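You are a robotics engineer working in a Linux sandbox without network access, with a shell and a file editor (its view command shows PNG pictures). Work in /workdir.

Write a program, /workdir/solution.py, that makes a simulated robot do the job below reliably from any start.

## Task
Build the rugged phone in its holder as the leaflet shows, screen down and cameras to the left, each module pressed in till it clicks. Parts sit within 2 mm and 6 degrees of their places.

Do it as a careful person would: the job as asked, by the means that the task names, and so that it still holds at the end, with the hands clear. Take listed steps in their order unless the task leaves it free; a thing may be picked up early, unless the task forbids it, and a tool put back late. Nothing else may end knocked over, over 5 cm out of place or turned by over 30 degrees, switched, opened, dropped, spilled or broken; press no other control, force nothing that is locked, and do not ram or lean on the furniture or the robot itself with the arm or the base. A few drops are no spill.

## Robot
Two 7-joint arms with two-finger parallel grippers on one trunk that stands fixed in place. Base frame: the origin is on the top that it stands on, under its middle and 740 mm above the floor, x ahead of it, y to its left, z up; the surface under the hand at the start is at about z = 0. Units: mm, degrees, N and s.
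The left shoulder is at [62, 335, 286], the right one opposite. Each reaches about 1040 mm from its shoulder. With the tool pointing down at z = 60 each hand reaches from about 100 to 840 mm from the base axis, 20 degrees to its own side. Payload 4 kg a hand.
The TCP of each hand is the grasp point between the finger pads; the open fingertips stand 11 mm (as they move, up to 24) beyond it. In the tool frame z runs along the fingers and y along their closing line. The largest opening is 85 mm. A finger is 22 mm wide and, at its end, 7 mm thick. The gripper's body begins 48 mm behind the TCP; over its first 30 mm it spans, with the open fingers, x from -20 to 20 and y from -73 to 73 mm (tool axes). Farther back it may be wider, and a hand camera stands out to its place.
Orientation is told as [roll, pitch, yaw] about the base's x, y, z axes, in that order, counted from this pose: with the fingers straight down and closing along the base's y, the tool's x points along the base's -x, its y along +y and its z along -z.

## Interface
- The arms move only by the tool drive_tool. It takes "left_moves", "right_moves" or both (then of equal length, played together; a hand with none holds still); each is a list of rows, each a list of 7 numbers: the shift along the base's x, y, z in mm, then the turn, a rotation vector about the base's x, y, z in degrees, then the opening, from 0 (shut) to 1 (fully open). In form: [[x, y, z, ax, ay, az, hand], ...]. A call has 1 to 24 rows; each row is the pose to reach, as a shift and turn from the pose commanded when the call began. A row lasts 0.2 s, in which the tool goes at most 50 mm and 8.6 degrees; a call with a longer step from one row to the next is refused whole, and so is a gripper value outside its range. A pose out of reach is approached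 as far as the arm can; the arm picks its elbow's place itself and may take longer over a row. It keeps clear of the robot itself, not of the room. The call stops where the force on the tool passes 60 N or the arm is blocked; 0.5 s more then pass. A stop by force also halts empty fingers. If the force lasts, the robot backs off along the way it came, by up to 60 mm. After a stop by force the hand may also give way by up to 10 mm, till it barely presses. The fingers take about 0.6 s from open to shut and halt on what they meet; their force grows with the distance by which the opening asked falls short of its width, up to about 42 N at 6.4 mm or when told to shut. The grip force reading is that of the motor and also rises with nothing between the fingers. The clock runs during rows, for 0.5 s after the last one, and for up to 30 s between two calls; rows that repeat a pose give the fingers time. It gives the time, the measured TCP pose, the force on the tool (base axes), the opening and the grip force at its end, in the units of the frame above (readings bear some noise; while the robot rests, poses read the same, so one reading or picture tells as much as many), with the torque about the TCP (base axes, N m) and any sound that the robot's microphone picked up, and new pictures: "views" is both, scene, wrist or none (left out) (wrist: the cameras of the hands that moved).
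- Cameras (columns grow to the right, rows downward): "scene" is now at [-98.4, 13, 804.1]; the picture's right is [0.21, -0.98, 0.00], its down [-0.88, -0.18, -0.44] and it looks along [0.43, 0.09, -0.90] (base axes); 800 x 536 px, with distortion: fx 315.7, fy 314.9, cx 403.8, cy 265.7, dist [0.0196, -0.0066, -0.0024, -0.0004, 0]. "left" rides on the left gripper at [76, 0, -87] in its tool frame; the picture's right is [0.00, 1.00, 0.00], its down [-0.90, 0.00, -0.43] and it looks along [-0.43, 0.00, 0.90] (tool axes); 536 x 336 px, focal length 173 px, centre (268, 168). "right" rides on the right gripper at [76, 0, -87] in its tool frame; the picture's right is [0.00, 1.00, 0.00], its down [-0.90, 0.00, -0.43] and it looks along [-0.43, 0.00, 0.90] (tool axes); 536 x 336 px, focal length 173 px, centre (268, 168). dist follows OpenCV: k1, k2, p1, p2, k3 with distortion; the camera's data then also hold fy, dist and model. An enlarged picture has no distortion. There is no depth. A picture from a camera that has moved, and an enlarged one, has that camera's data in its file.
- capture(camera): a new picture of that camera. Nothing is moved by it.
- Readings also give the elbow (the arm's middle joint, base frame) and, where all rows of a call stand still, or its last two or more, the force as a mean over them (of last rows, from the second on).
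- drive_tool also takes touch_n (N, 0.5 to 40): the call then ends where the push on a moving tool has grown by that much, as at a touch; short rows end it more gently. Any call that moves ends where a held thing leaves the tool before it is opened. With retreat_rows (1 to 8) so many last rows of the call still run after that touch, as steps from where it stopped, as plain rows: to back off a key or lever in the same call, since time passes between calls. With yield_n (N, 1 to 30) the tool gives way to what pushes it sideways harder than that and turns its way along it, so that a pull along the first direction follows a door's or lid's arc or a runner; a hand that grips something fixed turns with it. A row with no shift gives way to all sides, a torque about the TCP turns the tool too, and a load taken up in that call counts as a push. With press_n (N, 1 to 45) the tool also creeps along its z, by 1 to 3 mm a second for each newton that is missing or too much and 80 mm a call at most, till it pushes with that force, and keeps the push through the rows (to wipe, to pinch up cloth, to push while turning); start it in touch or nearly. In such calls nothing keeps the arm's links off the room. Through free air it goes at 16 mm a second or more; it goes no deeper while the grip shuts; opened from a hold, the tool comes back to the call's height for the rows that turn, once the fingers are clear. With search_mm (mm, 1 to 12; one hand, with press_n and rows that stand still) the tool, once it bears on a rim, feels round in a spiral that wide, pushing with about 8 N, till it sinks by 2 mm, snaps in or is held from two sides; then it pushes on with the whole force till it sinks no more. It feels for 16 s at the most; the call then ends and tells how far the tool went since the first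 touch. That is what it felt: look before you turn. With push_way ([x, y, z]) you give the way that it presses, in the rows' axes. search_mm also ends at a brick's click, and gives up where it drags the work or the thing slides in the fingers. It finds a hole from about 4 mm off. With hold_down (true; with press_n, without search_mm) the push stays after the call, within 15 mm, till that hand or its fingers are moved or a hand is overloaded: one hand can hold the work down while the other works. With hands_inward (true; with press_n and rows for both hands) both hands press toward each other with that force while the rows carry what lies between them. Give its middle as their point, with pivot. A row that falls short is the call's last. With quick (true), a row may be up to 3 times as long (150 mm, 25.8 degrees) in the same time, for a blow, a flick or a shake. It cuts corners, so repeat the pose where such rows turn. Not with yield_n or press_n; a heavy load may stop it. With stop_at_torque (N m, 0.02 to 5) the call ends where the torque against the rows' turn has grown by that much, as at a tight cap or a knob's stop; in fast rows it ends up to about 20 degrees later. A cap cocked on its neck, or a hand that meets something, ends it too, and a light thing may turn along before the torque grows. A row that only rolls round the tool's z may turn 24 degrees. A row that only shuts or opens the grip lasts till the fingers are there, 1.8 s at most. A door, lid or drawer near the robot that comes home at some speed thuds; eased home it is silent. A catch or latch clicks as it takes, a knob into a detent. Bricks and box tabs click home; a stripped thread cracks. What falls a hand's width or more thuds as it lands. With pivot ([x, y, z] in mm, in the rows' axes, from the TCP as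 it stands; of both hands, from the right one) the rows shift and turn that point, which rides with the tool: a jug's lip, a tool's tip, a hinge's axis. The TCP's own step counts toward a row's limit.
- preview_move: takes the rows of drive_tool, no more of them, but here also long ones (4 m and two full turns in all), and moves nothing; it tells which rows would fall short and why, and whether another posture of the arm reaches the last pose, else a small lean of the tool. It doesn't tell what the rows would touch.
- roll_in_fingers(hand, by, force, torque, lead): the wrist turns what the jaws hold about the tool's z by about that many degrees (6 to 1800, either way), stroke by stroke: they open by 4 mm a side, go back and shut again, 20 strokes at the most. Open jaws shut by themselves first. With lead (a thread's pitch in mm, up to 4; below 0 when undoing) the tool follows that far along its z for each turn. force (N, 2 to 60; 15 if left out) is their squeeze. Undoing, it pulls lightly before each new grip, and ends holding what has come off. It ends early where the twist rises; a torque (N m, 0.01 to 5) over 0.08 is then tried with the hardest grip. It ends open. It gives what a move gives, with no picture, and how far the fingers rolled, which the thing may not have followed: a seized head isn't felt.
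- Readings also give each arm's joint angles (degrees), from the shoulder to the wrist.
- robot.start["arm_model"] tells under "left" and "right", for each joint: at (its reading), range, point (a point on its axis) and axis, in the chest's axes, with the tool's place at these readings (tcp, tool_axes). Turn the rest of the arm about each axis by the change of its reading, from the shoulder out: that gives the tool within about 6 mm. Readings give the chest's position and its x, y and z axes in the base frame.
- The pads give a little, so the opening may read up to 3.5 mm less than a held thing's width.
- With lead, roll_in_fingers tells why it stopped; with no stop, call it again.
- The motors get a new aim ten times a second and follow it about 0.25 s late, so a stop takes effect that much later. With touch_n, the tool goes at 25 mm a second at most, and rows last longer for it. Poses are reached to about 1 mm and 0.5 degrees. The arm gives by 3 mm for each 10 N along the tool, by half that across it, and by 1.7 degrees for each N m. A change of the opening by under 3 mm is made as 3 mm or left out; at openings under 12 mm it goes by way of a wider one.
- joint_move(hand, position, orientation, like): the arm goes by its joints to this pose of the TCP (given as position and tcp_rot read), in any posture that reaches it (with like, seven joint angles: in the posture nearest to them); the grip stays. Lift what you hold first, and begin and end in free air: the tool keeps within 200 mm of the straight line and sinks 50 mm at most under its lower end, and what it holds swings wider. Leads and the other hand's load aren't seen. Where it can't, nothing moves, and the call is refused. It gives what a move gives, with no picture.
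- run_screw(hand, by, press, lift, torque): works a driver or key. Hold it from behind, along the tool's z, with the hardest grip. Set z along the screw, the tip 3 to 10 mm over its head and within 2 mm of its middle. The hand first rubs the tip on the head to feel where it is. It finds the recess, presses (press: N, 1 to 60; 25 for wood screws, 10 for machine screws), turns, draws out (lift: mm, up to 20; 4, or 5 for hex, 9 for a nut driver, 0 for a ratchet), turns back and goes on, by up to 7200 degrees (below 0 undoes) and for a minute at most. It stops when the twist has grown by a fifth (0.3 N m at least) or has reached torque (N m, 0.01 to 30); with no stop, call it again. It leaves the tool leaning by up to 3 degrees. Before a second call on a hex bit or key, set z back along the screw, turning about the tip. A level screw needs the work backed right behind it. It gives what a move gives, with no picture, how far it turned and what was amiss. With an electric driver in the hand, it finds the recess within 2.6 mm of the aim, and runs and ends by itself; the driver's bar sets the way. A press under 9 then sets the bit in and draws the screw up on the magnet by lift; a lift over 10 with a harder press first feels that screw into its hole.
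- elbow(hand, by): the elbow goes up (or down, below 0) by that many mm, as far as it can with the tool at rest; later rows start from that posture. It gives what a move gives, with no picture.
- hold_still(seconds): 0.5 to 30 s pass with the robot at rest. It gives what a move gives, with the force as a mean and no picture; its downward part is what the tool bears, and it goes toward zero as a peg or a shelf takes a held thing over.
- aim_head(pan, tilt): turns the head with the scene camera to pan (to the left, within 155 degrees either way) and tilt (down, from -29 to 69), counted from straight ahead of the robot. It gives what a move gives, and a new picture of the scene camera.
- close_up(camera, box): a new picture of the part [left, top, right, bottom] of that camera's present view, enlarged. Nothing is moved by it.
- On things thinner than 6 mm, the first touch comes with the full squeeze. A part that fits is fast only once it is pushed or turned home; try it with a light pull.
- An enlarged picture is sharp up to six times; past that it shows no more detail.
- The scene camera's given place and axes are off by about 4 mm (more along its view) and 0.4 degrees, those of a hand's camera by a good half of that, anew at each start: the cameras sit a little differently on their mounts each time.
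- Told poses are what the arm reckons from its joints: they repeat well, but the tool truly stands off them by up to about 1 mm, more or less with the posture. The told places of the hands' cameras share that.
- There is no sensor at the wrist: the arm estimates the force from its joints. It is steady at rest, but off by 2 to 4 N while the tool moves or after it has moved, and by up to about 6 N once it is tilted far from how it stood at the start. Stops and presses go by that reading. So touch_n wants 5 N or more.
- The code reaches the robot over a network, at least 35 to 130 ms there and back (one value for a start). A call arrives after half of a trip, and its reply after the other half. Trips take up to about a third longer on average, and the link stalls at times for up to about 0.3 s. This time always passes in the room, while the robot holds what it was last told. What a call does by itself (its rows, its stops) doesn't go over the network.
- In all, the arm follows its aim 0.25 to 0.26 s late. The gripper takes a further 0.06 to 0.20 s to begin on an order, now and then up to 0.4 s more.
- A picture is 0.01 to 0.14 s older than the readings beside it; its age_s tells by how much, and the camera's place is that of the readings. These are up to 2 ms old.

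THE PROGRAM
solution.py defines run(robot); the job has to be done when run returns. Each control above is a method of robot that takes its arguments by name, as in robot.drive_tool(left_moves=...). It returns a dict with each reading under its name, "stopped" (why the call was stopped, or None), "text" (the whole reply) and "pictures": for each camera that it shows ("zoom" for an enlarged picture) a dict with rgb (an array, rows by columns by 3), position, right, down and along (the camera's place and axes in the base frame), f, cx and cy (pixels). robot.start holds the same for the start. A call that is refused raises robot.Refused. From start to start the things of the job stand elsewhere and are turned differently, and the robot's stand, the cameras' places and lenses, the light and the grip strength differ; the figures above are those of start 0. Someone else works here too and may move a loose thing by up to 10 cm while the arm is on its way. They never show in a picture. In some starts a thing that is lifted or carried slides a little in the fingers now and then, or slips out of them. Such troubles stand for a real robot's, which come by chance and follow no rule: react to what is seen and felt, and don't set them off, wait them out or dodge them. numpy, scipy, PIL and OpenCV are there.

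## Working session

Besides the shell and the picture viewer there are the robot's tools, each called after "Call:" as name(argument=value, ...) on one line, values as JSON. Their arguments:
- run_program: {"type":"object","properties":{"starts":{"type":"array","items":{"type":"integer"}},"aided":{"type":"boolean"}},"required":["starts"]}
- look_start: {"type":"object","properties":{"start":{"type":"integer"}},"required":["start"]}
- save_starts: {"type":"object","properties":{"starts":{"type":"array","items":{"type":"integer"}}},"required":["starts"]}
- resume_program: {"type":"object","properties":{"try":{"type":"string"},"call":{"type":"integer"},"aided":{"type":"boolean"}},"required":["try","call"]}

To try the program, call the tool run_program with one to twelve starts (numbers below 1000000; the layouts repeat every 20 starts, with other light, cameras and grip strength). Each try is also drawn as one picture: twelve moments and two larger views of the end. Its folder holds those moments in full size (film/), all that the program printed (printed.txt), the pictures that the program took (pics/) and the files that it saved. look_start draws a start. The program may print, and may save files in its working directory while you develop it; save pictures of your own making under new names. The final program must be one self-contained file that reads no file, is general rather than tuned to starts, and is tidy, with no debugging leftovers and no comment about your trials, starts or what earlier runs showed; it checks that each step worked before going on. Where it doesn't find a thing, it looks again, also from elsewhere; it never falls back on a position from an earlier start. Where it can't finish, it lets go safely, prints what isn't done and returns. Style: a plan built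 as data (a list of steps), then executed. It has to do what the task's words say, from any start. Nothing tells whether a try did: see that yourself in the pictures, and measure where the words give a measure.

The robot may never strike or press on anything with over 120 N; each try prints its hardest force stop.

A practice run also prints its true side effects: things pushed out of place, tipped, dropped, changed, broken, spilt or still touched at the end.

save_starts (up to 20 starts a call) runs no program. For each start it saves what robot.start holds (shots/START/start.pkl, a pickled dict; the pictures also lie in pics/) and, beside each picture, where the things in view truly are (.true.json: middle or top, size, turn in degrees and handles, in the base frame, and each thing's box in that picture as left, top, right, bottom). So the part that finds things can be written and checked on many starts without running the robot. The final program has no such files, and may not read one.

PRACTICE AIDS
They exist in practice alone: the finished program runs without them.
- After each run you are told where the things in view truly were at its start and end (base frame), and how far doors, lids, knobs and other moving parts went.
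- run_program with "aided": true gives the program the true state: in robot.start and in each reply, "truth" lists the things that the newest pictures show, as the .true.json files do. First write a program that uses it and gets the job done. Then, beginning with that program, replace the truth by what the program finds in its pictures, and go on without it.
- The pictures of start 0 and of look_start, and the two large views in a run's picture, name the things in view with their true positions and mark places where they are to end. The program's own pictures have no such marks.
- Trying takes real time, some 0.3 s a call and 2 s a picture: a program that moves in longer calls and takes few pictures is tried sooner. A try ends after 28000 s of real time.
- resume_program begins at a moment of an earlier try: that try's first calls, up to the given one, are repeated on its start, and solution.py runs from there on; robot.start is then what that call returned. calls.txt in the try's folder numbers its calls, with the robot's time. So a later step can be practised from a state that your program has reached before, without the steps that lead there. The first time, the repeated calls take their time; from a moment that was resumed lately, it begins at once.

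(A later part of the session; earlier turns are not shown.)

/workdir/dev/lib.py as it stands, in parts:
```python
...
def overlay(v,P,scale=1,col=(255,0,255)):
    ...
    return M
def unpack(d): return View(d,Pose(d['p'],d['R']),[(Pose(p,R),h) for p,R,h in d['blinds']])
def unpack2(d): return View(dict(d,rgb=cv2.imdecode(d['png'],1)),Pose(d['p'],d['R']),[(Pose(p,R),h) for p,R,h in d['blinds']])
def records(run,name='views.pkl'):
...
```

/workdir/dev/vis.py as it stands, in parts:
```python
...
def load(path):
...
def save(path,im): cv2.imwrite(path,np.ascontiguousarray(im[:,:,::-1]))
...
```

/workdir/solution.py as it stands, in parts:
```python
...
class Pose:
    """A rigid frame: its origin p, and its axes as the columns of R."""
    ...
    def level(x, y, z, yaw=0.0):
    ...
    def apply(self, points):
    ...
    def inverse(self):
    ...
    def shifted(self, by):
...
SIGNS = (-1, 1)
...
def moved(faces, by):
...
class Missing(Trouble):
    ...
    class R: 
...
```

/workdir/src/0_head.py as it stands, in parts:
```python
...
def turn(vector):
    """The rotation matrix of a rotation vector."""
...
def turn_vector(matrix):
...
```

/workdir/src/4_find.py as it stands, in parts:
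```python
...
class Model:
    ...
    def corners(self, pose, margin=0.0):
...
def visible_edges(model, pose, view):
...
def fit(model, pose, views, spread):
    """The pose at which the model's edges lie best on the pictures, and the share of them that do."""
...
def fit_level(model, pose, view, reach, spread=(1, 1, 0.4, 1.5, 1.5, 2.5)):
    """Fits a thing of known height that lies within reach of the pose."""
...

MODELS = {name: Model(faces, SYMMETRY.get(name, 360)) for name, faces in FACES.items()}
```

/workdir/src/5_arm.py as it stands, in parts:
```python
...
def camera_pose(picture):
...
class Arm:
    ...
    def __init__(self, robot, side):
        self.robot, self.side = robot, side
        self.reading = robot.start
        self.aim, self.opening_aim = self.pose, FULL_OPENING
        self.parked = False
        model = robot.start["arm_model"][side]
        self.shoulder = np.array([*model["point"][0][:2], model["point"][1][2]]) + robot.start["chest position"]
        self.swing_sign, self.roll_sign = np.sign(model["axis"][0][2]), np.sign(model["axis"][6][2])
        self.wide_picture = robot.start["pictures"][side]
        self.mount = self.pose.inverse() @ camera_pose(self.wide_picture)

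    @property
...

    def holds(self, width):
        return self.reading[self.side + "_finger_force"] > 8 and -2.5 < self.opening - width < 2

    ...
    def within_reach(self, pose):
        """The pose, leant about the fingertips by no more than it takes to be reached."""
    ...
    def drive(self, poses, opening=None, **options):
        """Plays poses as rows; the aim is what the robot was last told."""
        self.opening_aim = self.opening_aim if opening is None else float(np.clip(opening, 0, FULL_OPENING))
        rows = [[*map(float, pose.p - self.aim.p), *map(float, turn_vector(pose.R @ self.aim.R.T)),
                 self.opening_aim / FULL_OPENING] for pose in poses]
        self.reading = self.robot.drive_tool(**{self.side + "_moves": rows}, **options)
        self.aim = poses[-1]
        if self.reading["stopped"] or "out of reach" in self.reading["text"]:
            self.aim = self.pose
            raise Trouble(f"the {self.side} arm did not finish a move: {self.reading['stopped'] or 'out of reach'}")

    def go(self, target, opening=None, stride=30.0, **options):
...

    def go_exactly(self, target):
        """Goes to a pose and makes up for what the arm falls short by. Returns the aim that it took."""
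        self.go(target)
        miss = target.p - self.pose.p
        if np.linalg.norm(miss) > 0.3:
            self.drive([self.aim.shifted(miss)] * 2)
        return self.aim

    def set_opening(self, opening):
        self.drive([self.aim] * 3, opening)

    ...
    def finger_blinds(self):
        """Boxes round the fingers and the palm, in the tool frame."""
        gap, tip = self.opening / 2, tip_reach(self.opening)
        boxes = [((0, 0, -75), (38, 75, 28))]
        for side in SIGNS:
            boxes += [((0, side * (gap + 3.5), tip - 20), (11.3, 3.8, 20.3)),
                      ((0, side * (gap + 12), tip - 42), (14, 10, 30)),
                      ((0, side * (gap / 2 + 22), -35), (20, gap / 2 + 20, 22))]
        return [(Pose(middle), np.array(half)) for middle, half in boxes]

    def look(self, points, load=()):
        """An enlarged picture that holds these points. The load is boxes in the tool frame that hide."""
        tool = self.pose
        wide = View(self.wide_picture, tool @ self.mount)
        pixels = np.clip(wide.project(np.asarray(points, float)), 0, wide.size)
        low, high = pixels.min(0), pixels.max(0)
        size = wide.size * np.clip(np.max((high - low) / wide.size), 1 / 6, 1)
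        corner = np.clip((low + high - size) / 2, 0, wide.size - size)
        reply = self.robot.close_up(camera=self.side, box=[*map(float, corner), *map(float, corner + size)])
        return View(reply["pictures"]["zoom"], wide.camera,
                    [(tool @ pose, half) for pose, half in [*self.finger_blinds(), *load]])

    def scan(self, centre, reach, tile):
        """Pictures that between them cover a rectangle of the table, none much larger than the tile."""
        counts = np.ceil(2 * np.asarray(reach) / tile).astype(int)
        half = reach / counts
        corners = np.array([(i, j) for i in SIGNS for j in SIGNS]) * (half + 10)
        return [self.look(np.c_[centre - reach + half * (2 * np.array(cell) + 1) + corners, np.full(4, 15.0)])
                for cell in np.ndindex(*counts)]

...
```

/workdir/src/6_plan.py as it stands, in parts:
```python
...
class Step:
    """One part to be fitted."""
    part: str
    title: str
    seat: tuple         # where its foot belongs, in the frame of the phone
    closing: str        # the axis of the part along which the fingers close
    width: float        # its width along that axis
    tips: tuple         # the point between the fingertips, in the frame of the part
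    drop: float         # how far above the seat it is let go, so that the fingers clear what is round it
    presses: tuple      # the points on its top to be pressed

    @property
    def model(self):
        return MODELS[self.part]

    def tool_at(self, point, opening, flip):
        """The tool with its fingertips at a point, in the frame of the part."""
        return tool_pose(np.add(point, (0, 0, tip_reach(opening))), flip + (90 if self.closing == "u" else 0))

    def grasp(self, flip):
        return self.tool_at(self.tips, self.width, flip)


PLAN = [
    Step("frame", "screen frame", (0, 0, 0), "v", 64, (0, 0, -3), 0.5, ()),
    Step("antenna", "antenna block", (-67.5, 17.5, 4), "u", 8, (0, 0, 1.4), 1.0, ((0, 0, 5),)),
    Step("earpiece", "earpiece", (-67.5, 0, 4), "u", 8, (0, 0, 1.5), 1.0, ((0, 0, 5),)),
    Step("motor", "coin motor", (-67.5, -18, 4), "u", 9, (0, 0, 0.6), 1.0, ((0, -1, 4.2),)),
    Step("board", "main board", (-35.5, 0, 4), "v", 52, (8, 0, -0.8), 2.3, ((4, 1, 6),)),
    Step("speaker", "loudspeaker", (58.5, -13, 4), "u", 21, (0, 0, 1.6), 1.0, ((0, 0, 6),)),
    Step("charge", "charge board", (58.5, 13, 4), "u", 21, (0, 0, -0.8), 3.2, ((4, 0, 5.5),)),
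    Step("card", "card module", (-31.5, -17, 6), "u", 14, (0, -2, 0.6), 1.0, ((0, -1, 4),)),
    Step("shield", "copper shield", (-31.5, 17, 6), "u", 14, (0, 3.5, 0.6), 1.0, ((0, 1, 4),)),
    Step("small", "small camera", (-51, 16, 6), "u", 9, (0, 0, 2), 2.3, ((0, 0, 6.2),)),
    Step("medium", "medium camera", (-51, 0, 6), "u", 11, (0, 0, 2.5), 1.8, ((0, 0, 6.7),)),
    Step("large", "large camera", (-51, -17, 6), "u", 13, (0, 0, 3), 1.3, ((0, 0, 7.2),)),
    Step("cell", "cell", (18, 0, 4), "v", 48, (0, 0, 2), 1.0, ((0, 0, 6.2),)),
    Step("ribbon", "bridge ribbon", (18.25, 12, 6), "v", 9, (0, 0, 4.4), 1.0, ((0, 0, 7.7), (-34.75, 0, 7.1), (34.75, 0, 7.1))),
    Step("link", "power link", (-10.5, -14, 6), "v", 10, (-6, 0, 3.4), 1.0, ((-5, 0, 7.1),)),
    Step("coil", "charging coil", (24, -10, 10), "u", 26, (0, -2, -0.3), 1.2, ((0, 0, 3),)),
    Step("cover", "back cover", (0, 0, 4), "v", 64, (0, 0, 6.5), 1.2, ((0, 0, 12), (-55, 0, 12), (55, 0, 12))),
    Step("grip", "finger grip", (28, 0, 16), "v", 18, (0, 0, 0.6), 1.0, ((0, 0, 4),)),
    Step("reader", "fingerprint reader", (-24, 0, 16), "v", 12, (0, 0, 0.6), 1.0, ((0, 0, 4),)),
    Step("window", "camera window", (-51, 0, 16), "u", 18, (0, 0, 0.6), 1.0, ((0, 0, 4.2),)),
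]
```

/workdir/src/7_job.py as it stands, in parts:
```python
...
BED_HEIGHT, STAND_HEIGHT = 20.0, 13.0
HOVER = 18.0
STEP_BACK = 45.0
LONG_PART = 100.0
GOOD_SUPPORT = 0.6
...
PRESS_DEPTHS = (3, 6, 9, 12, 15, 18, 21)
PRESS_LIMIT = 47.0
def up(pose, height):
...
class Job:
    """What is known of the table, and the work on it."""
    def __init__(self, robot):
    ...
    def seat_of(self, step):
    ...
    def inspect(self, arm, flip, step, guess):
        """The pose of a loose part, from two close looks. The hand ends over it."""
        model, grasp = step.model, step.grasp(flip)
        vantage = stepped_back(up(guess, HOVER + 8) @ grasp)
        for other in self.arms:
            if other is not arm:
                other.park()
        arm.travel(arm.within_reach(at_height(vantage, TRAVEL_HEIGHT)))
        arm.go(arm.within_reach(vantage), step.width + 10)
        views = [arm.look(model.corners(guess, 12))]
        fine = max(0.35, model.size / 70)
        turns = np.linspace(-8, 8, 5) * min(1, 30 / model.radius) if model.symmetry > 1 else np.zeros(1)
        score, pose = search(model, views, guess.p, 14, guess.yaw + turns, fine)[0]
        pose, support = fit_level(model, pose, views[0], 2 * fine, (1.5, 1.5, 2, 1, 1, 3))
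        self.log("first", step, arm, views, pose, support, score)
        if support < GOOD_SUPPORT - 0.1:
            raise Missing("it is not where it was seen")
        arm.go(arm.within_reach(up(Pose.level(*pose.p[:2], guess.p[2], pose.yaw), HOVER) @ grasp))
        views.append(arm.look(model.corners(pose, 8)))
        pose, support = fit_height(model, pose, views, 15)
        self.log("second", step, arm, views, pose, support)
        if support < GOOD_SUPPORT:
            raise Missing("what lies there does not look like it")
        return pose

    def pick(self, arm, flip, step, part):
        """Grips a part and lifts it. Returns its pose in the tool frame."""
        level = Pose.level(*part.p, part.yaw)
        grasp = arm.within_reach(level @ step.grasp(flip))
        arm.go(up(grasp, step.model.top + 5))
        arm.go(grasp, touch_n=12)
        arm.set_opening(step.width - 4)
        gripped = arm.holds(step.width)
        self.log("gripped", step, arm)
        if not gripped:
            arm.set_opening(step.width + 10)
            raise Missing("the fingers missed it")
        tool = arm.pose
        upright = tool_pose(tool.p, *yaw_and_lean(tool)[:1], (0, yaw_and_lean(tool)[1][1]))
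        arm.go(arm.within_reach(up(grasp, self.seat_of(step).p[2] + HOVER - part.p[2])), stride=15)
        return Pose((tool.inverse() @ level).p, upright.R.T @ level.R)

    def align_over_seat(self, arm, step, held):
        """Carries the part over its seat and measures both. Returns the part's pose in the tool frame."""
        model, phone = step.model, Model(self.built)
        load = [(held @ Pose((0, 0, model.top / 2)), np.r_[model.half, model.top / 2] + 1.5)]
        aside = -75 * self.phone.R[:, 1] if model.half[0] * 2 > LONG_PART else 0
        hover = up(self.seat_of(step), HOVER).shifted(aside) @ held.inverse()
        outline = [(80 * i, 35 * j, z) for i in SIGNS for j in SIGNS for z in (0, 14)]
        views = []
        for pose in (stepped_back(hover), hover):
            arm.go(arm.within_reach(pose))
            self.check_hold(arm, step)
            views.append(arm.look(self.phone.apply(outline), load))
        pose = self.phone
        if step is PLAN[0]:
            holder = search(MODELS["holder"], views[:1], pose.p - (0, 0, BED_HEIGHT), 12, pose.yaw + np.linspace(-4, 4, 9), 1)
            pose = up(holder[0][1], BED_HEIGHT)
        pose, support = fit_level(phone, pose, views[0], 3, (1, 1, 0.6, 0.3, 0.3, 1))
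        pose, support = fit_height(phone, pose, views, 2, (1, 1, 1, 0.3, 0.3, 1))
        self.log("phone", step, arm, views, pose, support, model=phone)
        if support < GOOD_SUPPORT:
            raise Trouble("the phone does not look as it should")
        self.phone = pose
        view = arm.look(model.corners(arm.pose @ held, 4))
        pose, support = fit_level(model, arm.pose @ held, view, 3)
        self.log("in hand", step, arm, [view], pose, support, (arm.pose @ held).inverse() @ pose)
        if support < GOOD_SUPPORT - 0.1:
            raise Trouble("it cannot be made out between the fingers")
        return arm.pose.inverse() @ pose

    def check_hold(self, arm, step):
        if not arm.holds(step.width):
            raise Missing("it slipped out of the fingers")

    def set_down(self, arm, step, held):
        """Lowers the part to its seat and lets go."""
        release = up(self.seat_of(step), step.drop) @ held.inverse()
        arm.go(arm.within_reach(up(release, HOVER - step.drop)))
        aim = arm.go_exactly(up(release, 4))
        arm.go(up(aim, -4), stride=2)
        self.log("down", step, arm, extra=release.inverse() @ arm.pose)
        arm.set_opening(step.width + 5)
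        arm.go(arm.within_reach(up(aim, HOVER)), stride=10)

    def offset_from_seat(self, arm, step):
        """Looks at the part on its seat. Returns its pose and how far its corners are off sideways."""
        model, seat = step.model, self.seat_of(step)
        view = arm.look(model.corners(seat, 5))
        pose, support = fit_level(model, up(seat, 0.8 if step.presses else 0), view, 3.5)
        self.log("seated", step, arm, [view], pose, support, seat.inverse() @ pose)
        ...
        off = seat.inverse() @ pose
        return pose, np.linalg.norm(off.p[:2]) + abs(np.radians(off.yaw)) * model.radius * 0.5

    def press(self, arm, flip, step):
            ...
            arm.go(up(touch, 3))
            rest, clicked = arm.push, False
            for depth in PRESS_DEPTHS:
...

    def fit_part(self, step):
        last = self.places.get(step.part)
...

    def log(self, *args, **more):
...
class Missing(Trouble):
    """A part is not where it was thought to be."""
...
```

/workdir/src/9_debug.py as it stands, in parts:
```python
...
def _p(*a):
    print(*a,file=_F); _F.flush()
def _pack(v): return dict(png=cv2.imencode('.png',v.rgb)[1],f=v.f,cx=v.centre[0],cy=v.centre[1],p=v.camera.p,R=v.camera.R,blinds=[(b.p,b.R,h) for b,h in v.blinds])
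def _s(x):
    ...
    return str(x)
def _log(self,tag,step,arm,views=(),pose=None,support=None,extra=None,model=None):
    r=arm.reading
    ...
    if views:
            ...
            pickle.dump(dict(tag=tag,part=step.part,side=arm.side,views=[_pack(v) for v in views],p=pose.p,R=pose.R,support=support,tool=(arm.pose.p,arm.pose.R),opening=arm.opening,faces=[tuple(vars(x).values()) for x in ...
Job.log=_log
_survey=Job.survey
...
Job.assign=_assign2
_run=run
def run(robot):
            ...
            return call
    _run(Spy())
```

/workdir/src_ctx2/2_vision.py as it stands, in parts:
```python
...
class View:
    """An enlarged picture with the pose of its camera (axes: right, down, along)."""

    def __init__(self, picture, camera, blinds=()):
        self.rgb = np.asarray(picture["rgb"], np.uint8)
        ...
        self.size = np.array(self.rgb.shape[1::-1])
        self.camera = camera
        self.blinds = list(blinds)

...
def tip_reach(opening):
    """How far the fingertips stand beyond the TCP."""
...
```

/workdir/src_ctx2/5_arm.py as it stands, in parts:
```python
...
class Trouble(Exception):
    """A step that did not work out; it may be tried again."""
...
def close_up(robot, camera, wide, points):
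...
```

View /workdir/pics/a.png

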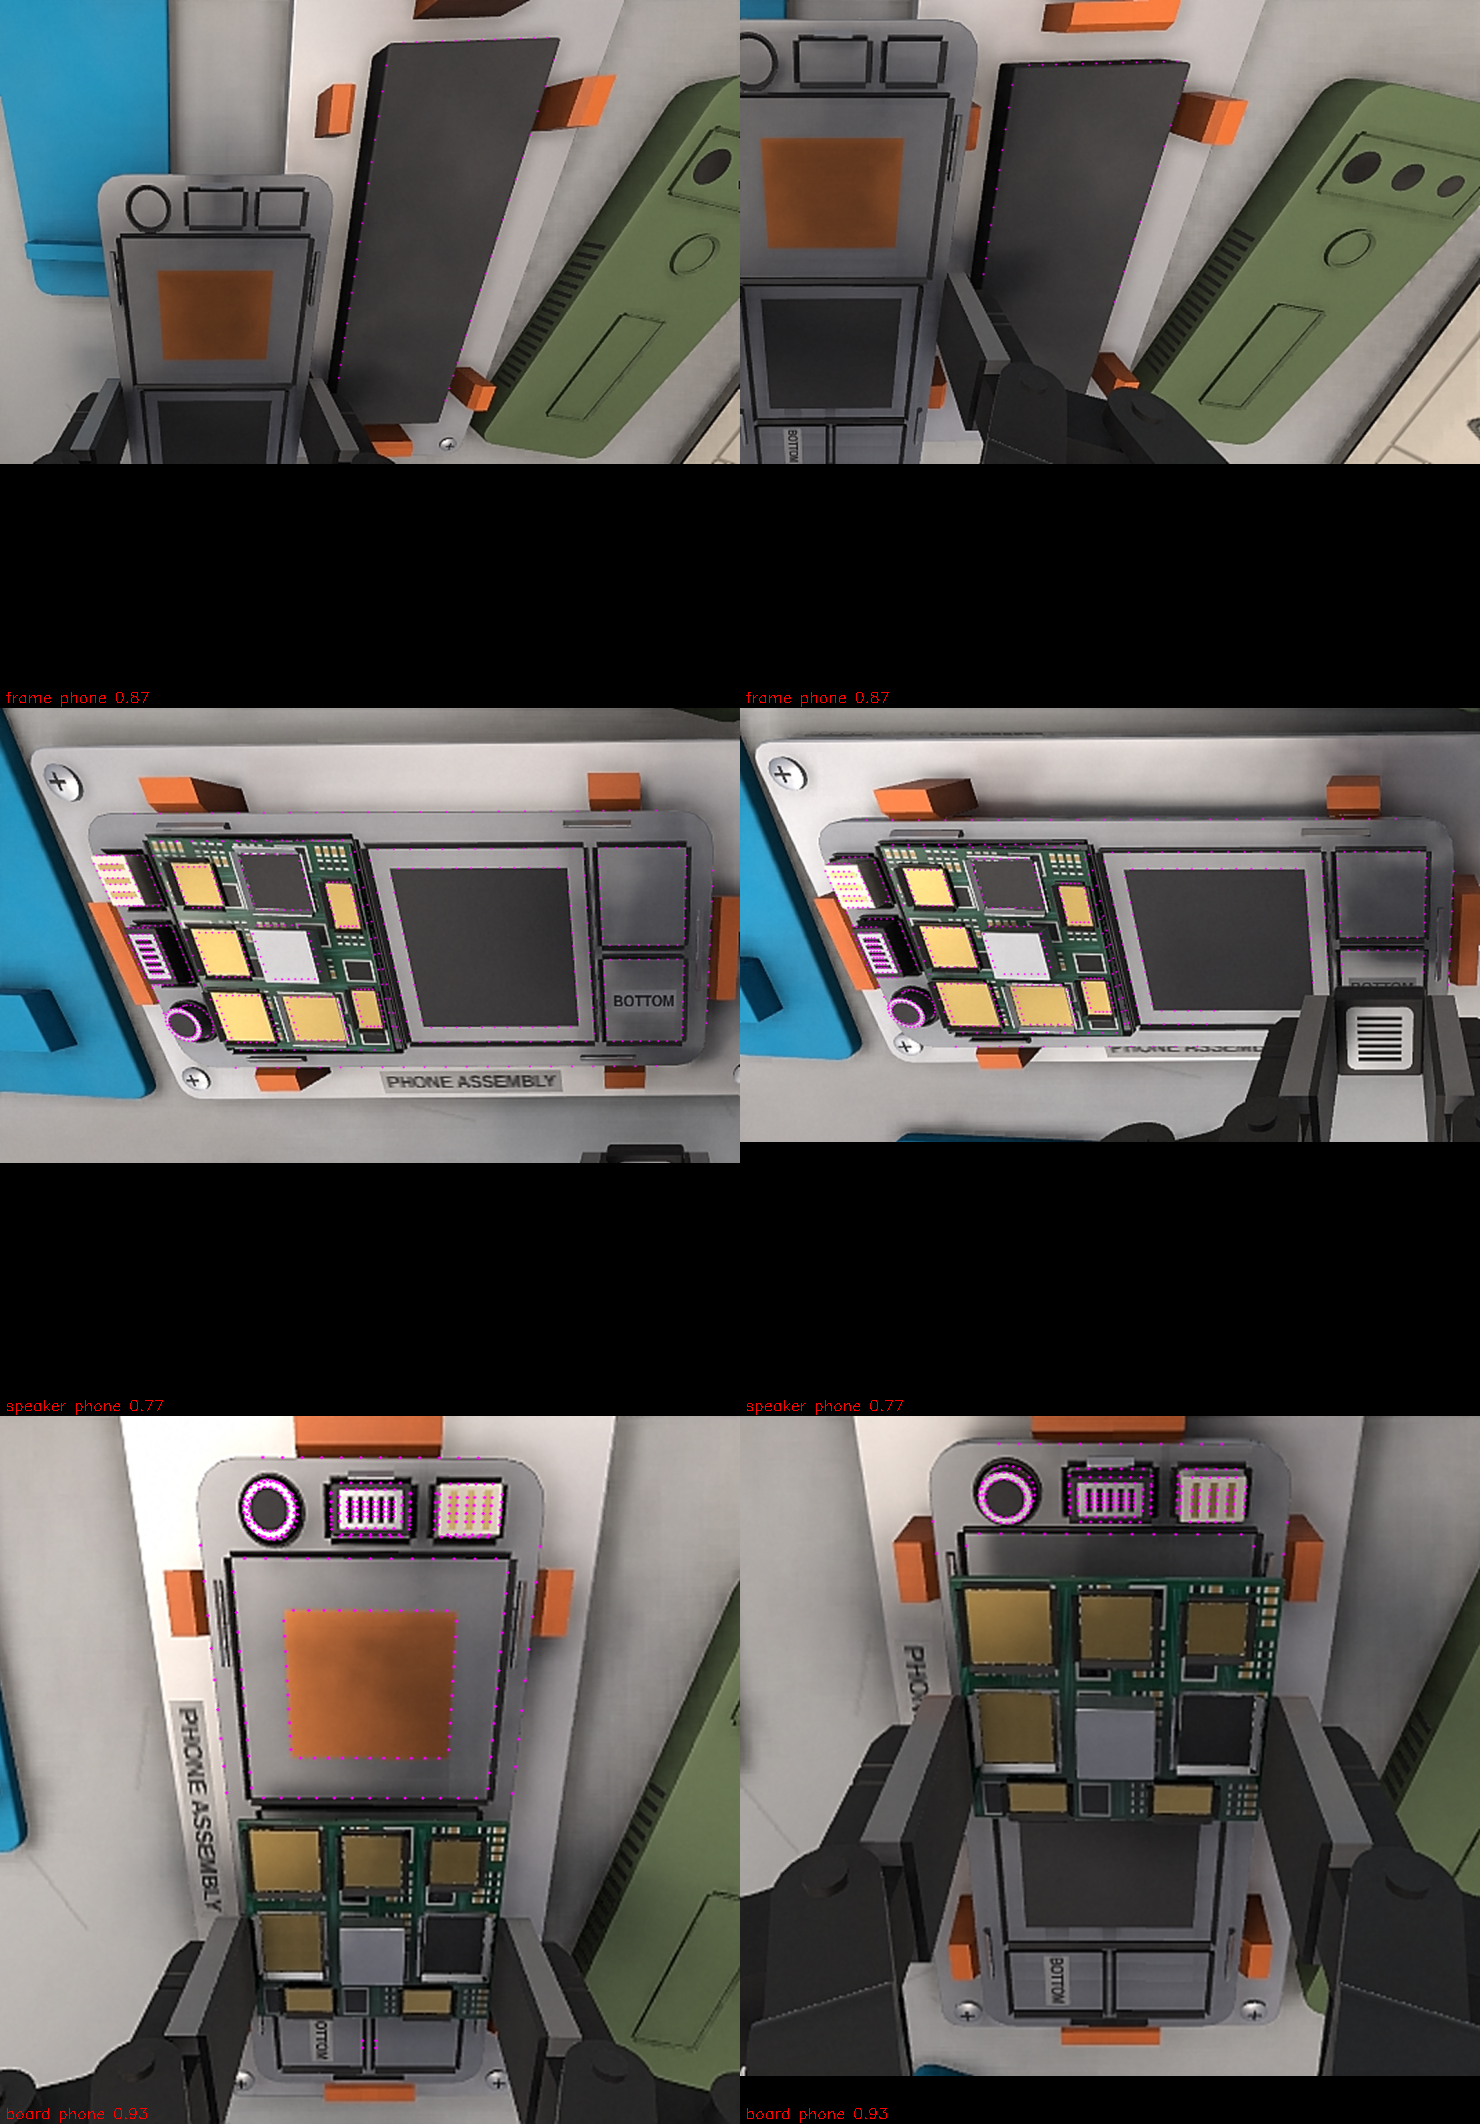

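```bash
cd /workdir; python - <<'E'
def sub(p,a,b,n=1):
    s=open(p).read(); assert s.count(a)>=1,(p,a); open(p,'w').write(s.replace(a,b))
def between(p,a,b,new):
    s=open(p).read(); i=s.index(a); j=s.index(b,i); open(p,'w').write(s[:i]+new+s[j:])
p='src/2_vision.py'
sub(p,'''    def __init__(self, picture, camera, blinds=()):''','''    def __init__(self, picture, camera, tool=None, blinds=()):''')
sub(p,'''        self.camera = camera
''','''        self.camera, self.tool = camera, tool
''')
sub('dev/lib.py',"Pose(d['p'],d['R']),[(Pose","Pose(d['p'],d['R']),None,[(Pose")
p='src/4_find.py'
sub(p,'''MODELS = {''','''def slid_to_height(pose, point, view, height):
    """The pose, moved along the line of sight to one of its points till that point is at a known height."""
    seen = pose.apply(point)
    ray = seen - view.camera.p
    return pose.shifted(ray * (height - seen[2]) / ray[2])


def levelled(pose, point, view, foot):
    """The level pose with its foot at a known height that shows a point where the given pose shows it."""
    seen = slid_to_height(pose, point, view, foot + point[2]).apply(point)
    return Pose.level(*seen, pose.yaw) @ Pose(np.negative(point))


MODELS = {''')
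p='src/5_arm.py'
sub(p,'''        self.mount = self.pose.inverse() @ camera_pose(self.wide_picture)
''','''        self.told_mount = self.mount = self.pose.inverse() @ camera_pose(self.wide_picture)
        self.sounds = ""
''')
between(p,'''    @property
    def clicked''','''    def holds''','')
sub(p,'''        self.aim = poses[-1]
''','''        self.aim = poses[-1]
        self.sounds += str(self.reading.get("heard") or "")
''')
between(p,'    def go_exactly','    def set_opening','''    def settle(self, target):
        """Makes up for what the arm falls short of a pose by."""
        for _ in range(4):
            miss = target.p - self.pose.p
            if np.linalg.norm(miss * (1, 1, 0.7)) < 0.3:
                break
            self.drive([self.aim.shifted(np.clip(0.8 * miss, -0.6, 0.6))] * 3)

''')
between(p,'        boxes = [((0, 0, -75)','        return [(Pose(middle)','''        boxes = [((0, 0, -75), (21, 75, 28))]
        for side in SIGNS:
            boxes += [((0, side * (gap + 3.5), tip - 20), (11.3, 3.8, 20.3)),
                      ((0, side * (gap + 12), tip - 42), (14, 10, 30)),
                      ((0, side * (0.85 * gap + 22), -35), (20, 0.15 * gap + 20, 22))]
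''')
between(p,'        tool = self.pose\n','        pixels = np.clip','''        wide = View(self.wide_picture, self.pose @ self.mount)
''')
between(p,'        reply = self.robot.close_up','    def scan','''        picture = self.robot.close_up(camera=self.side, box=np.r_[corner, corner + size].tolist())["pictures"]["zoom"]
        tool = camera_pose(picture) @ self.told_mount.inverse()
        return View(picture, tool @ self.mount, tool,
                    [(tool @ pose, half) for pose, half in [*self.finger_blinds(), *load]])

''')
p='src/6_plan.py'
between(p,'    drop: float','    @property','''    clear: float        # how far above the seat the fingertips must stay, for what stands round it
    presses: tuple      # the points on its top to be pressed
    clicks: bool = True

''')
between(p,'PLAN = [','\n\n\n','''PLAN = [
    Step("frame", "screen frame", (0, 0, 0), "v", 64, (0, 0, -3), -9, ((10, 0, 4),), clicks=False),
    Step("antenna", "antenna block", (-67.5, 17.5, 4), "u", 8, (0, 0, 1.3), 2.4, ((0, 0, 5),)),
    Step("earpiece", "earpiece", (-67.5, 0, 4), "u", 8, (0, 0, 1.3), 2.4, ((0, 0, 5),)),
    Step("motor", "coin motor", (-67.5, -18, 4), "u", 9, (0, 0, 0.4), 1.4, ((0, -1, 4.2),)),
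    Step("board", "main board", (-35.5, 0, 4), "v", 52, (8, 0, -0.8), 1.4, ((4, 1, 6),)),
    Step("speaker", "loudspeaker", (58.5, -13, 4), "u", 21, (0, 0, 1.4), 2.4, ((0, 0, 6),)),
    Step("charge", "charge board", (58.5, 13, 4), "u", 21, (0, 4.5, -0.8), 1.4, ((3, 0, 5.5),)),
    Step("card", "card module", (-31.5, -17, 6), "u", 14, (0, -2, 0.4), 1.4, ((0, -1, 4),)),
    Step("shield", "copper shield", (-31.5, 17, 6), "u", 14, (0, 3.5, 0.4), 1.4, ((0, 1, 4),)),
    Step("small", "small camera", (-51, 16, 6), "u", 9, (0, 0, 2), 4.2, ((0, 0, 6.2),)),
    Step("medium", "medium camera", (-51, 0, 6), "u", 11, (0, 0, 2.5), 4.2, ((0, 0, 6.7),)),
    Step("large", "large camera", (-51, -17, 6), "u", 13, (0, 0, 3), 4.2, ((0, 0, 7.2),)),
    Step("cell", "cell", (18, 0, 4), "v", 48, (0, 0, 2), 2.4, ((0, 0, 6.2),)),
    Step("ribbon", "bridge ribbon", (18.25, 12, 6), "v", 9, (0, 0, 4.4), 5.0, ((0, 0, 7.7),)),
    Step("link", "power link", (-10.5, -14, 6), "v", 10, (-6, 0, 3.4), 4.2, ((-5, 0, 7.1),)),
    Step("coil", "charging coil", (24, -10, 10), "u", 26, (0, -2, -0.3), 0.6, ((0, 0, 3),)),
    Step("cover", "back cover", (0, 0, 4), "v", 64, (0, 0, 6.5), 2, ((0, 0, 12),)),
    Step("grip", "finger grip", (28, 0, 16), "v", 18, (0, 0, 0.4), 1.4, ((0, 0, 4),)),
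    Step("reader", "fingerprint reader", (-24, 0, 16), "v", 12, (0, 0, 0.4), 1.4, ((0, 0, 4),)),
    Step("window", "camera window", (-51, 0, 16), "u", 18, (0, 0, 0.4), 1.4, ((0, 0, 4.2),)),
]''')
p='src/7_job.py'
sub(p,'''            raise Missing("what lies there does not look like it")
        return pose
''','''            raise Missing("what lies there does not look like it")
        foot = min((0, STAND_HEIGHT, pose.p[2]), key=lambda z: abs(z - pose.p[2]) + 2.2 * (z == pose.p[2]))
        return levelled(pose, (0, 0, model.level), views[1], foot)
''')
sub(p,'''        level = Pose.level(*part.p, part.yaw)
        grasp = arm.within_reach(level @ step.grasp(flip))''','''        grasp = arm.within_reach(part @ step.grasp(flip))''')
sub(p,'''        arm.go(grasp, touch_n=12)
''','''        arm.go(grasp, touch_n=12)
        arm.settle(grasp)
''')
sub(p,"(tool.inverse() @ level).p, upright.R.T @ level.R","(tool.inverse() @ part).p, upright.R.T @ part.R")
between(p,'        self.phone = pose\n','    def check_hold','''        self.phone = levelled(pose, step.seat, views[1], BED_HEIGHT)
        arm.go(arm.within_reach(up(self.seat_of(step), HOVER) @ held.inverse())) if np.any(aside) else None
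        view = arm.look(model.corners(arm.pose @ held, 4))
        expected, middle = view.tool @ held, (0, 0, model.level)
        pose, support = fit_level(model, expected, view, 3)
        self.log("in hand", step, arm, [view], pose, support, (expected.inverse() @ pose, self.phone))
        if support < GOOD_SUPPORT - 0.1:
            raise Trouble("it cannot be made out between the fingers")
        return view.tool.inverse() @ slid_to_height(pose, middle, view, expected.apply(middle)[2])

''')
between(p,'        release = up(','    def offset_from_seat','''        seat = self.seat_of(step)
        home = seat @ held.inverse()
        tips = home.apply((0, 0, tip_reach(step.width)))[2] - seat.p[2]
        release = up(home, max(RELEASE_HEIGHT, step.clear + 0.4 - tips))
        arm.go(up(release, 5))
        arm.go(release, stride=2.5)
        arm.settle(release)
        self.log("down", step, arm, extra=(release.inverse() @ arm.pose, release.p - home.p, arm.aim.p - release.p))
        arm.set_opening(step.width + 5)
        arm.go(arm.within_reach(up(arm.aim, HOVER - 2)), stride=8)

''')
between(p,'        pose, support = fit_level(model, up(seat','        return pose, np.linalg','''        resting = up(seat, 1.0 if step.clicks else 0)
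        pose, support = fit_level(model, resting, view, 3.5)
        pose = slid_to_height(pose, (0, 0, model.level), view, resting.p[2] + model.level)
        self.log("seated", step, arm, [view], pose, support, seat.inverse() @ pose)
        if support < GOOD_SUPPORT - 0.1:
            raise Missing("it is not on its seat")
        off = seat.inverse() @ pose
''')
between(p,'            rest, clicked = arm.push','    def fit_part','''            rest, arm.sounds, last = arm.push, "", not step.clicks
            for depth in PRESS_DEPTHS[0 if step.clicks else 1:]:
                arm.drive([up(touch, -depth)] * 2)
                self.log("press", step, arm, extra=(touch.inverse() @ arm.pose, arm.push - rest))
                if last or arm.push - rest > PRESS_LIMIT:
                    break
                last = "snap" in arm.sounds
            arm.go(up(touch, 12), stride=5)
            if "snap" in arm.sounds or not step.clicks:
                return
        raise Trouble("it did not click")

''')
sub(p,"HOVER = 18.0\n","HOVER, RELEASE_HEIGHT = 18.0, 1.5\n")
p='src/9_debug.py'
between(p,'def _log','Job.log=_log','''_PRESS=[]
def _log(self,tag,step,arm,views=(),pose=None,support=None,extra=None,model=None):
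    r=arm.reading
    if tag=='press':
        _F.write(('%s press [%.1f %.1f] '%(step.part,*extra[0].p[:2]) if _PRESS[-1:]!=[step.part] else '')+'%.1f:%.0f%s '%(extra[0].p[2],extra[1],r.get('heard') or '')); _PRESS.append(step.part); return
    _p(f"{r['time_s']:.0f}",step.part,tag,arm.side[0],
       '' if pose is None else '(%.1f %.1f %.2f y%.1f t%.1f) s=%.2f'%(*pose.p,pose.yaw,pose.tilt,support),'' if extra is None else _s(extra),
       '' if views else 'w%.1f g%.0f F%s'%(arm.opening,r[arm.side+'_finger_force'],np.array(r[arm.side+'_wrist_force'])),
       np.round(r[arm.side+'_joint angles']).astype(int) if tag in('gripped',) else '')
    if views:
        with open('views.pkl','ab') as f:
            pickle.dump(dict(tag=tag,part=step.part,side=arm.side,views=[_pack(v) for v in views],p=pose.p,R=pose.R,support=support,tool=(views[-1].tool.p,views[-1].tool.R),opening=arm.opening,faces=[tuple(vars(x).values()) for x in (model or step.model).faces]),f)
''')
sub(p,'''    print(*a,file=_F); _F.flush()''','''    if _PRESS: _F.write('\\n'); _PRESS.clear()
    print(*a,file=_F); _F.flush()''')
between(p,'_run=run','    _run(Spy())','''_CALLS=[0]
_fit_part=Job.fit_part
def _fit_part2(self,step):
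    P=lambda x:(x.p,x.R)
    pickle.dump(dict(call=_CALLS[0],phone=P(self.phone),places={n:P(x) for n,x in self.places.items()},start={k:v for k,v in self.arms[0].robot.start.items()},
        arms=[dict(aim=P(a.aim),mount=P(a.mount),opening_aim=a.opening_aim,parked=a.parked,reading={k:v for k,v in a.reading.items() if k!='pictures'}) for a in self.arms]),open(f'state_{step.part}.pkl','wb'))
    _p('==',step.part,'call',_CALLS[0],'real',round(_time.time()-_T0))
    _fit_part(self,step)
Job.fit_part=_fit_part2
RESUME=None
_run=run
def run(robot):
    state=None
    if RESUME:
        state=pickle.load(open(RESUME[0],'rb')); _CALLS[0]=state['call']
        k=[s.part for s in PLAN].index(RESUME[1]); done=PLAN[:k]
        def restore(self):
            self.phone=Pose(*state['phone']); self.places={n:Pose(*x) for n,x in state['places'].items()}
            for a,d in zip(self.arms,state['arms']):
                a.aim=Pose(*d['aim']); a.mount=Pose(*d['mount']); a.opening_aim=d['opening_aim']; a.parked=d['parked']; a.reading=d['reading']
            for s in done: self.built+=moved(s.model.faces,s.seat)
        Job.survey=restore
        Job.fit_part=lambda self,step: None if step in done else _fit_part2(self,step)
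    class Spy:
        start=state['start'] if state else robot.start
        def __getattr__(self,k):
            v=getattr(robot,k)
            if k=='Refused' or not callable(v): return v
            def call(**a):
                _CALLS[0]+=1
                try: r=v(**a)
                except robot.Refused as e:
                    _p('REFUSED',k,str(e)[:300]); raise
                if r.get('stopped') or 'reach' in r['text'] or 'short' in r['text']: _p('STOPPED',k,r['stopped'],'|',r['text'].split('\\n')[-1][:300])
                if r.get('heard') and (r['heard']!='snap' or 'press' not in [f.name for f in __import__('traceback').extract_stack()]): _p('HEARD',r['heard'],'call',_CALLS[0])
                return r
            return call
''')
E
cat > mk.sh <<'E'
#!/bin/bash
# mk.sh [RUN PART]
cd /workdir; cat src/[0-9]_*.py > solution.py
if [ -n "$1" ]; then d=$(ls -d /workdir/runs/$1*|head -1); echo "RESUME=('$d/state_$2.pkl','$2')" >> solution.py; grep "^== $2 " $d/log.txt; fi
cd /tmp; python -c "import sys; sys.path.insert(0,'/workdir'); import solution"
E
chmod +x mk.sh; ./mk.sh
```

```text
(no output)
```

Call:
run_program(starts=[15,0,3])

```text
start 15: the program ran to its end; ended at 229 s after 167 calls; force stops 0; side effects: none; picture: runs/011_start15/film.png
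truly, at the start (base frame, mm): screen frame middle [256.0, 85.0, 16.0], turned -94.0 degrees; vibration coin motor middle [360.0, 270.0, 15.0], turned -99.0 degrees; earpiece middle [425.0, 318.0, 16.0], turned -101.0 degrees; antenna block middle [483.0, 261.0, 16.0], turned -101.0 degrees; main board middle [400.0, -192.0, 16.0], turned -117.0 degrees; charge board middle [487.0, 313.0, 16.0], turned -90.0 degrees; loudspeaker middle [352.0, 167.0, 16.0], turned -93.0 degrees; copper shield middle [480.0, 209.0, 15.0], turned -96.0 degrees; card module middle [356.0, 218.0, 15.0], turned -89.0 degrees; large camera middle [422.0, 266.0, 17.0], turned -95.0 degrees; medium camera middle [364.0, 322.0, 16.0], turned -102.0 degrees; phone cell middle [326.0, -153.0, 17.0], turned -118.0 degrees; charging coil middle [287.0, -219.0, 14.0], turned -115.0 degrees; red power link middle [417.0, 208.0, 17.0], turned -95.0 degrees; orange bridge ribbon middle [345.0, -281.0, 17.0], turned -119.0 degrees; green back cover middle [473.0, 10.0, 7.0], turned -103.0 degrees
truly, at the end (base frame, mm): screen frame middle [373.0, 30.0, 23.0], turned -90.0 degrees; vibration coin motor middle [355.0, 97.0, 26.0], turned -99.0 degrees; earpiece middle [373.0, 97.0, 27.0], turned -90.0 degrees; antenna block middle [390.0, 97.0, 27.0], turned -89.0 degrees; main board middle [397.0, -191.0, 16.0], turned -117.0 degrees; charge board middle [487.0, 313.0, 16.0], turned -90.0 degrees; loudspeaker middle [352.0, 167.0, 16.0], turned -93.0 degrees; copper shield middle [480.0, 209.0, 15.0], turned -96.0 degrees; card module middle [356.0, 218.0, 15.0], turned -89.0 degrees; large camera middle [422.0, 266.0, 17.0], turned -95.0 degrees; medium camera middle [364.0, 322.0, 16.0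], turned -102.0 degrees; phone cell middle [326.0, -153.0, 17.0], turned -118.0 degrees; charging coil middle [287.0, -219.0, 14.0], turned -115.0 degrees; red power link middle [417.0, 208.0, 17.0], turned -95.0 degrees; orange bridge ribbon middle [345.0, -281.0, 17.0], turned -119.0 degrees; green back cover middle [473.0, 10.0, 7.0], turned -103.0 degrees
Stopped at the main board: the right arm did not finish a move: stopped in row 2 (right hand): the held thing left the tool; the commanded pose is now the measured one. Not fitted: main board, loudspeaker, charge board, card module, copper shield, small camera, medium camera, large camera, cell, bridge ribbon, power link, charging coil, back cover, finger grip, fingerprint reader, camera window

start 0: the program ran to its end; ended at 89 s after 40 calls; force stops 0; side effects: none; picture: runs/011_start0/film.png
truly, at the start (base frame, mm): screen frame middle [247.0, -41.0, 16.0], turned -91.0 degrees; antenna block middle [302.0, 216.0, 16.0], turned -111.0 degrees; main board middle [304.0, -188.0, 16.0], turned -88.0 degrees; charge board middle [314.0, 267.0, 16.0], turned -99.0 degrees; loudspeaker middle [157.0, 144.0, 16.0], turned -102.0 degrees; copper shield middle [290.0, 165.0, 15.0], turned -106.0 degrees; card module middle [169.0, 195.0, 15.0], turned -98.0 degrees; large camera middle [241.0, 231.0, 17.0], turned -105.0 degrees; medium camera middle [193.0, 296.0, 16.0], turned -111.0 degrees; small camera middle [277.0, 115.0, 16.0], turned -103.0 degrees; phone cell middle [220.0, -189.0, 17.0], turned -90.0 degrees; charging coil middle [218.0, -265.0, 14.0], turned -87.0 degrees; red power link middle [228.0, 174.0, 17.0], turned -104.0 degrees; orange bridge ribbon middle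 [298.0, -292.0, 17.0], turned -91.0 degrees; green back cover middle [460.0, -107.0, 7.0], turned -91.0 degrees; camera window middle [233.0, -327.0, 15.0], turned -85.0 degrees
truly, at the end (base frame, mm): screen frame middle [372.0, -20.0, 25.0], turned -89.0 degrees; antenna block middle [302.0, 216.0, 16.0], turned -111.0 degrees; main board middle [304.0, -188.0, 16.0], turned -88.0 degrees; charge board middle [314.0, 267.0, 16.0], turned -99.0 degrees; loudspeaker middle [157.0, 144.0, 16.0], turned -102.0 degrees; copper shield middle [290.0, 165.0, 15.0], turned -106.0 degrees; card module middle [169.0, 195.0, 15.0], turned -98.0 degrees; large camera middle [241.0, 231.0, 17.0], turned -105.0 degrees; medium camera middle [193.0, 296.0, 16.0], turned -111.0 degrees; small camera middle [277.0, 115.0, 16.0], turned -103.0 degrees; phone cell middle [220.0, -189.0, 17.0], turned -90.0 degrees; charging coil middle [218.0, -265.0, 14.0], turned -87.0 degrees; red power link middle [228.0, 174.0, 17.0], turned -104.0 degrees; orange bridge ribbon middle [298.0, -292.0, 17.0], turned -91.0 degrees; green back cover middle [460.0, -107.0, 7.0], turned -91.0 degrees; camera window middle [233.0, -327.0, 15.0], turned -85.0 degrees
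Stopped at the screen frame: the left arm did not finish a move: stopped in row 4 (left hand): the held thing left the tool; the commanded pose is now the measured one. Not fitted: screen frame, antenna block, earpiece, coin motor, main board, loudspeaker, charge board, card module, copper shield, small camera, medium camera, large camera, cell, bridge ribbon, power link, charging coil, back cover, finger grip, fingerprint reader, camera window

start 3: the program ran to its end; ended at 105 s after 52 calls; force stops 0; side effects: none; picture: runs/011_start3/film.png
truly, at the start (base frame, mm): screen frame middle [186.0, 244.0, 16.0], turned -81.0 degrees; vibration coin motor middle [309.0, 474.0, 15.0], turned -86.0 degrees; earpiece middle [363.0, 535.0, 16.0], turned -89.0 degrees; antenna block middle [432.0, 492.0, 16.0], turned -89.0 degrees; main board middle [290.0, -32.0, 16.0], turned -118.0 degrees; charge board middle [424.0, 544.0, 16.0], turned -77.0 degrees; loudspeaker middle [324.0, 371.0, 16.0], turned -80.0 degrees; copper shield middle [439.0, 441.0, 15.0], turned -84.0 degrees; card module middle [317.0, 423.0, 15.0], turned -76.0 degrees; large camera middle [371.0, 483.0, 17.0], turned -83.0 degrees; medium camera middle [302.0, 526.0, 16.0], turned -89.0 degrees; small camera middle [447.0, 389.0, 16.0], turned -81.0 degrees; phone cell middle [216.0, 9.0, 17.0], turned -120.0 degrees; charging coil middle [176.0, -55.0, 14.0], turned -117.0 degrees; red power link middle [379.0, 426.0, 17.0], turned -82.0 degrees; orange bridge ribbon middle [232.0, -119.0, 17.0], turned -121.0 degrees
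truly, at the end (base frame, mm): screen frame middle [323.0, 177.0, 25.0], turned -90.0 degrees; vibration coin motor middle [309.0, 474.0, 15.0], turned -86.0 degrees; earpiece middle [363.0, 535.0, 16.0], turned -89.0 degrees; antenna block middle [432.0, 492.0, 16.0], turned -89.0 degrees; main board middle [290.0, -32.0, 16.0], turned -118.0 degrees; charge board middle [424.0, 544.0, 16.0], turned -77.0 degrees; loudspeaker middle [324.0, 371.0, 16.0], turned -80.0 degrees; copper shield middle [439.0, 441.0, 15.0], turned -84.0 degrees; card module middle [317.0, 423.0, 15.0], turned -76.0 degrees; large camera middle [371.0, 483.0, 17.0], turned -83.0 degrees; medium camera middle [302.0, 526.0, 16.0], turned -89.0 degrees; small camera middle [447.0, 389.0, 16.0], turned -81.0 degrees; phone cell middle [216.0, 9.0, 17.0], turned -120.0 degrees; charging coil middle [176.0, -55.0, 14.0], turned -117.0 degrees; red power link middle [379.0, 426.0, 17.0], turned -82.0 degrees; orange bridge ribbon middle [232.0, -119.0, 17.0], turned -121.0 degrees
Stopped at the screen frame: it lies 4.7 mm beside its seat. Not fitted: screen frame, antenna block, earpiece, coin motor, main board, loudspeaker, charge board, card module, copper shield, small camera, medium camera, large camera, cell, bridge ribbon, power link, charging coil, back cover, finger grip, fingerprint reader, camera window
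```

```bash
cd /workdir; for s in 15 0 3; do echo "--- $s"; tail -n +2 runs/011_start$s/log.txt | cut -c1-190 | grep -v " first \|^=="; done
```

```text
--- 15
71 frame second r (256.3 84.8 13.11 y-93.9 t0.1) s=0.99   
79 frame gripped r   w64.0 g18 F[-0.8 -2.   0.1] [ 64  42  -1 104   1  34  20]
82 frame phone r (373.6 30.3 19.08 y-89.9 t0.1) s=0.87   
84 frame in hand r (372.5 31.4 38.48 y-90.2 t1.1) s=0.99 [0.02 -0.53 0.65 | -1.1 0.1 -0.1] [373.02 30.97 20.00 | 0.0 0.0 -89.9]  
91 frame down r  [-0.09 0.25 -0.20 | 0.1 -0.0 -0.1] [0.  0.  1.5] [-0.56  0.78 -0.57] w64.0 g19 F[-0.5 -3.1  0.4] 
94 frame seated r (373.3 30.6 20.00 y-89.9 t1.3) s=1.00 [0.36 0.30 0.00 | -0.0 1.3 0.1]  
frame press [0.3 0.1] -0.9:15 
110 antenna second l (483.0 261.6 13.01 y-101.2 t0.3) s=0.99   
119 antenna gripped l   w8.2 g20 F[-2.1 -1.7 -0.6] [  9  38   0 110  -1  32   3]
124 antenna phone l (372.8 30.2 20.33 y-90.0 t0.3) s=0.99   
124 antenna in hand l (389.9 98.7 42.55 y-90.1 t0.2) s=0.97 [0.23 0.17 0.06 | -0.3 -0.1 -0.2] [372.51 30.21 20.00 | -0.0 -0.0 -90.0]  
131 antenna down l  [0.79 0.26 0.30 | -0.0 -0.2 0.1] [0.  0.  1.5] [0.67 0.57 0.07] w8.2 g19 F[-0.6 -1.9  0.8] 
133 antenna seated l (389.9 97.2 25.00 y-89.9 t0.2) s=0.76 [0.50 -0.12 1.00 | -0.1 0.2 0.1]  
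antenna press [-0.1 0.7] -0.8:8 0.2:14snap 0.4:20 
146 earpiece second l (424.9 318.0 13.01 y-101.5 t0.7) s=0.83   
154 earpiece gripped l   w8.2 g33 F[-0.4 -0.6  0. ] [  2  34   0 121  -1  25  11]
158 earpiece phone l (372.9 29.7 20.76 y-90.1 t0.5) s=0.98   
158 earpiece in hand l (372.6 97.1 42.32 y-90.6 t0.4) s=0.87 [0.30 0.38 -0.05 | -0.0 -0.1 -0.4] [372.25 29.74 20.00 | -0.0 -0.0 -90.1]  
165 earpiece down l  [0.10 -0.32 0.58 | 0.2 -0.0 -0.0] [0.   0.   1.68] [ 0.14 -0.31 -0.38] w8.2 g32 F[-0.5 -1.4  0.6] 
168 earpiece seated l (371.6 97.6 25.00 y-89.8 t0.2) s=1.00 [-0.37 -0.73 1.00 | 0.2 0.1 0.3]  
earpiece press [0.7 -0.1] -0.8:9 -0.6:16 -0.4:22 0.6:27snap 0.7:32 
182 motor second l (359.2 270.3 12.87 y-90.0 t0.7) s=0.71   
190 motor gripped l   w9.0 g28 F[-1.7 -1.5 -0.5] [ 11  31   0 133  -1  17 -10]
195 motor phone l (372.8 29.7 20.59 y-89.9 t0.3) s=0.98   
195 motor in hand l (353.9 97.9 42.11 y-90.0 t0.7) s=0.95 [-0.37 0.21 -0.03 | -0.7 -0.0 -0.0] [372.35 29.70 20.00 | 0.0 0.0 -89.9]  
199 motor down l  [-0.22 -0.15 -0.01 | -0.2 -0.2 0.1] [0.  0.  1.5] [ 0.26 -0.12  0.16] w9.0 g28 F[-1.1 -2.  -1. ] 
201 motor seated l (354.2 96.9 25.00 y-89.9 t1.0) s=1.00 [0.27 -0.06 1.00 | -1.0 0.1 0.0]  
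motor press [0.3 0.2] -0.1:6snap 0.1:14 
219 board second r (400.5 -191.8 12.83 y-116.6 t0.4) s=0.87   
223 board gripped r   w50.3 g18 F[ 0.8 -1.5  4.5] [ 20  34  -1 122   1  24  42]
STOPPED drive_tool stopped in row 2 (right hand): the held thing left the tool; the commanded pose is now the measured one | stopped in row 2 (right hand): the held thing left the tool; the 
--- 0
70 frame second l (247.3 -41.3 13.57 y-91.4 t0.2) s=0.98   
78 frame gripped l   w64.0 g20 F[ 0.8  0.5 -0.4] [ 62  39  -1 112   1  29  27]
82 frame phone l (373.0 -20.1 19.42 y-89.9 t0.1) s=0.98   
STOPPED drive_tool stopped in row 4 (left hand): the held thing left the tool; the commanded pose is now the measured one | stopped in row 4 (left hand): the held thing left the tool; the co
--- 3
72 frame second r (185.8 243.7 13.36 y-80.6 t0.1) s=0.98   
81 frame gripped r   w64.0 g18 F[ 0.4 -0.4  1.2] [78 54  0 75  0 51 22]
86 frame phone r (323.2 180.8 20.18 y-90.0 t0.2) s=0.99   
88 frame in hand r (324.1 178.9 38.07 y-90.1 t2.7) s=0.53 [1.83 0.13 0.13 | 1.8 -1.9 -0.0] [323.29 180.65 20.00 | 0.0 0.0 -90.0]  
96 frame down r  [0.34 0.12 -1.75 | 0.1 -0.1 0.1] [0.  0.  1.5] [-0.24 -0.65 -2.4 ] w64.0 g18 F[-0.6 -1.4  9.6] 
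100 frame seated r (323.2 176.1 20.00 y-89.8 t1.3) s=0.65 [4.59 -0.08 0.00 | -1.0 0.8 0.1]  
```

```bash
cd /workdir/dev; cat > t4.py <<'E'
from lib import *
R=records('011_start3')
m=MODELS['frame']
for r in R:
    if r['tag']=='in hand':
        v=unpack2(r['views'][0]); tool=Pose(*r['tool']); p=Pose(r['p'],r['R'])
        best=[]
        for dz in np.arange(-6,4,1.):
          for pitch in (-8,-4,0,4,8):
            try:
                q,s=fit_level(m,Pose.level(*p.p[:2],38+dz,-90)@Pose(R=turn((0,pitch,0))),v,7,(1,1,1,2,3,2)); best.append((s,q))
            except Trouble: pass
        best.sort(key=lambda x:-x[0])
        for s,q in best[:4]:
            q,s=fit(m,q,[v],(1,1,2,2,3,2))
            d=tool.inverse()@q; print(round(s,2),d.p,turn_vector(d.R@np.diag([1,-1,-1.]).T))
        save('../pics/a.png',overlay(v,q.apply(visible_edges(m,q,v)[0]),2))
        print(tool.p,tip_reach(64))
E
python t4.py; grep -c . ../runs/011_start0/calls.txt; tail -12 ../runs/011_start0/calls.txt | tr '\n' ';'
```

```text
0.98 [-5.82  0.15 15.41] [  0.19   3.29 179.93]
0.98 [-5.82  0.15 15.41] [  0.19   3.32 179.93]
0.98 [-5.82  0.15 15.41] [  0.19   3.29 179.93]
0.98 [-5.82  0.15 15.41] [  0.19   3.32 179.93]
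[324.22 180.69  52.04] 17.82940328869229
40
29 74.4 s drive_tool;30 75.5 s drive_tool;31 76.7 s drive_tool;32 78.1 s drive_tool;33 79.2 s drive_tool;34 80.6 s drive_tool;35 80.7 s close_up;36 82.0 s drive_tool;37 82.0 s close_up;38 84.1 s drive_tool;39 85.5 s drive_tool;40 89.3 s joint_move;
```

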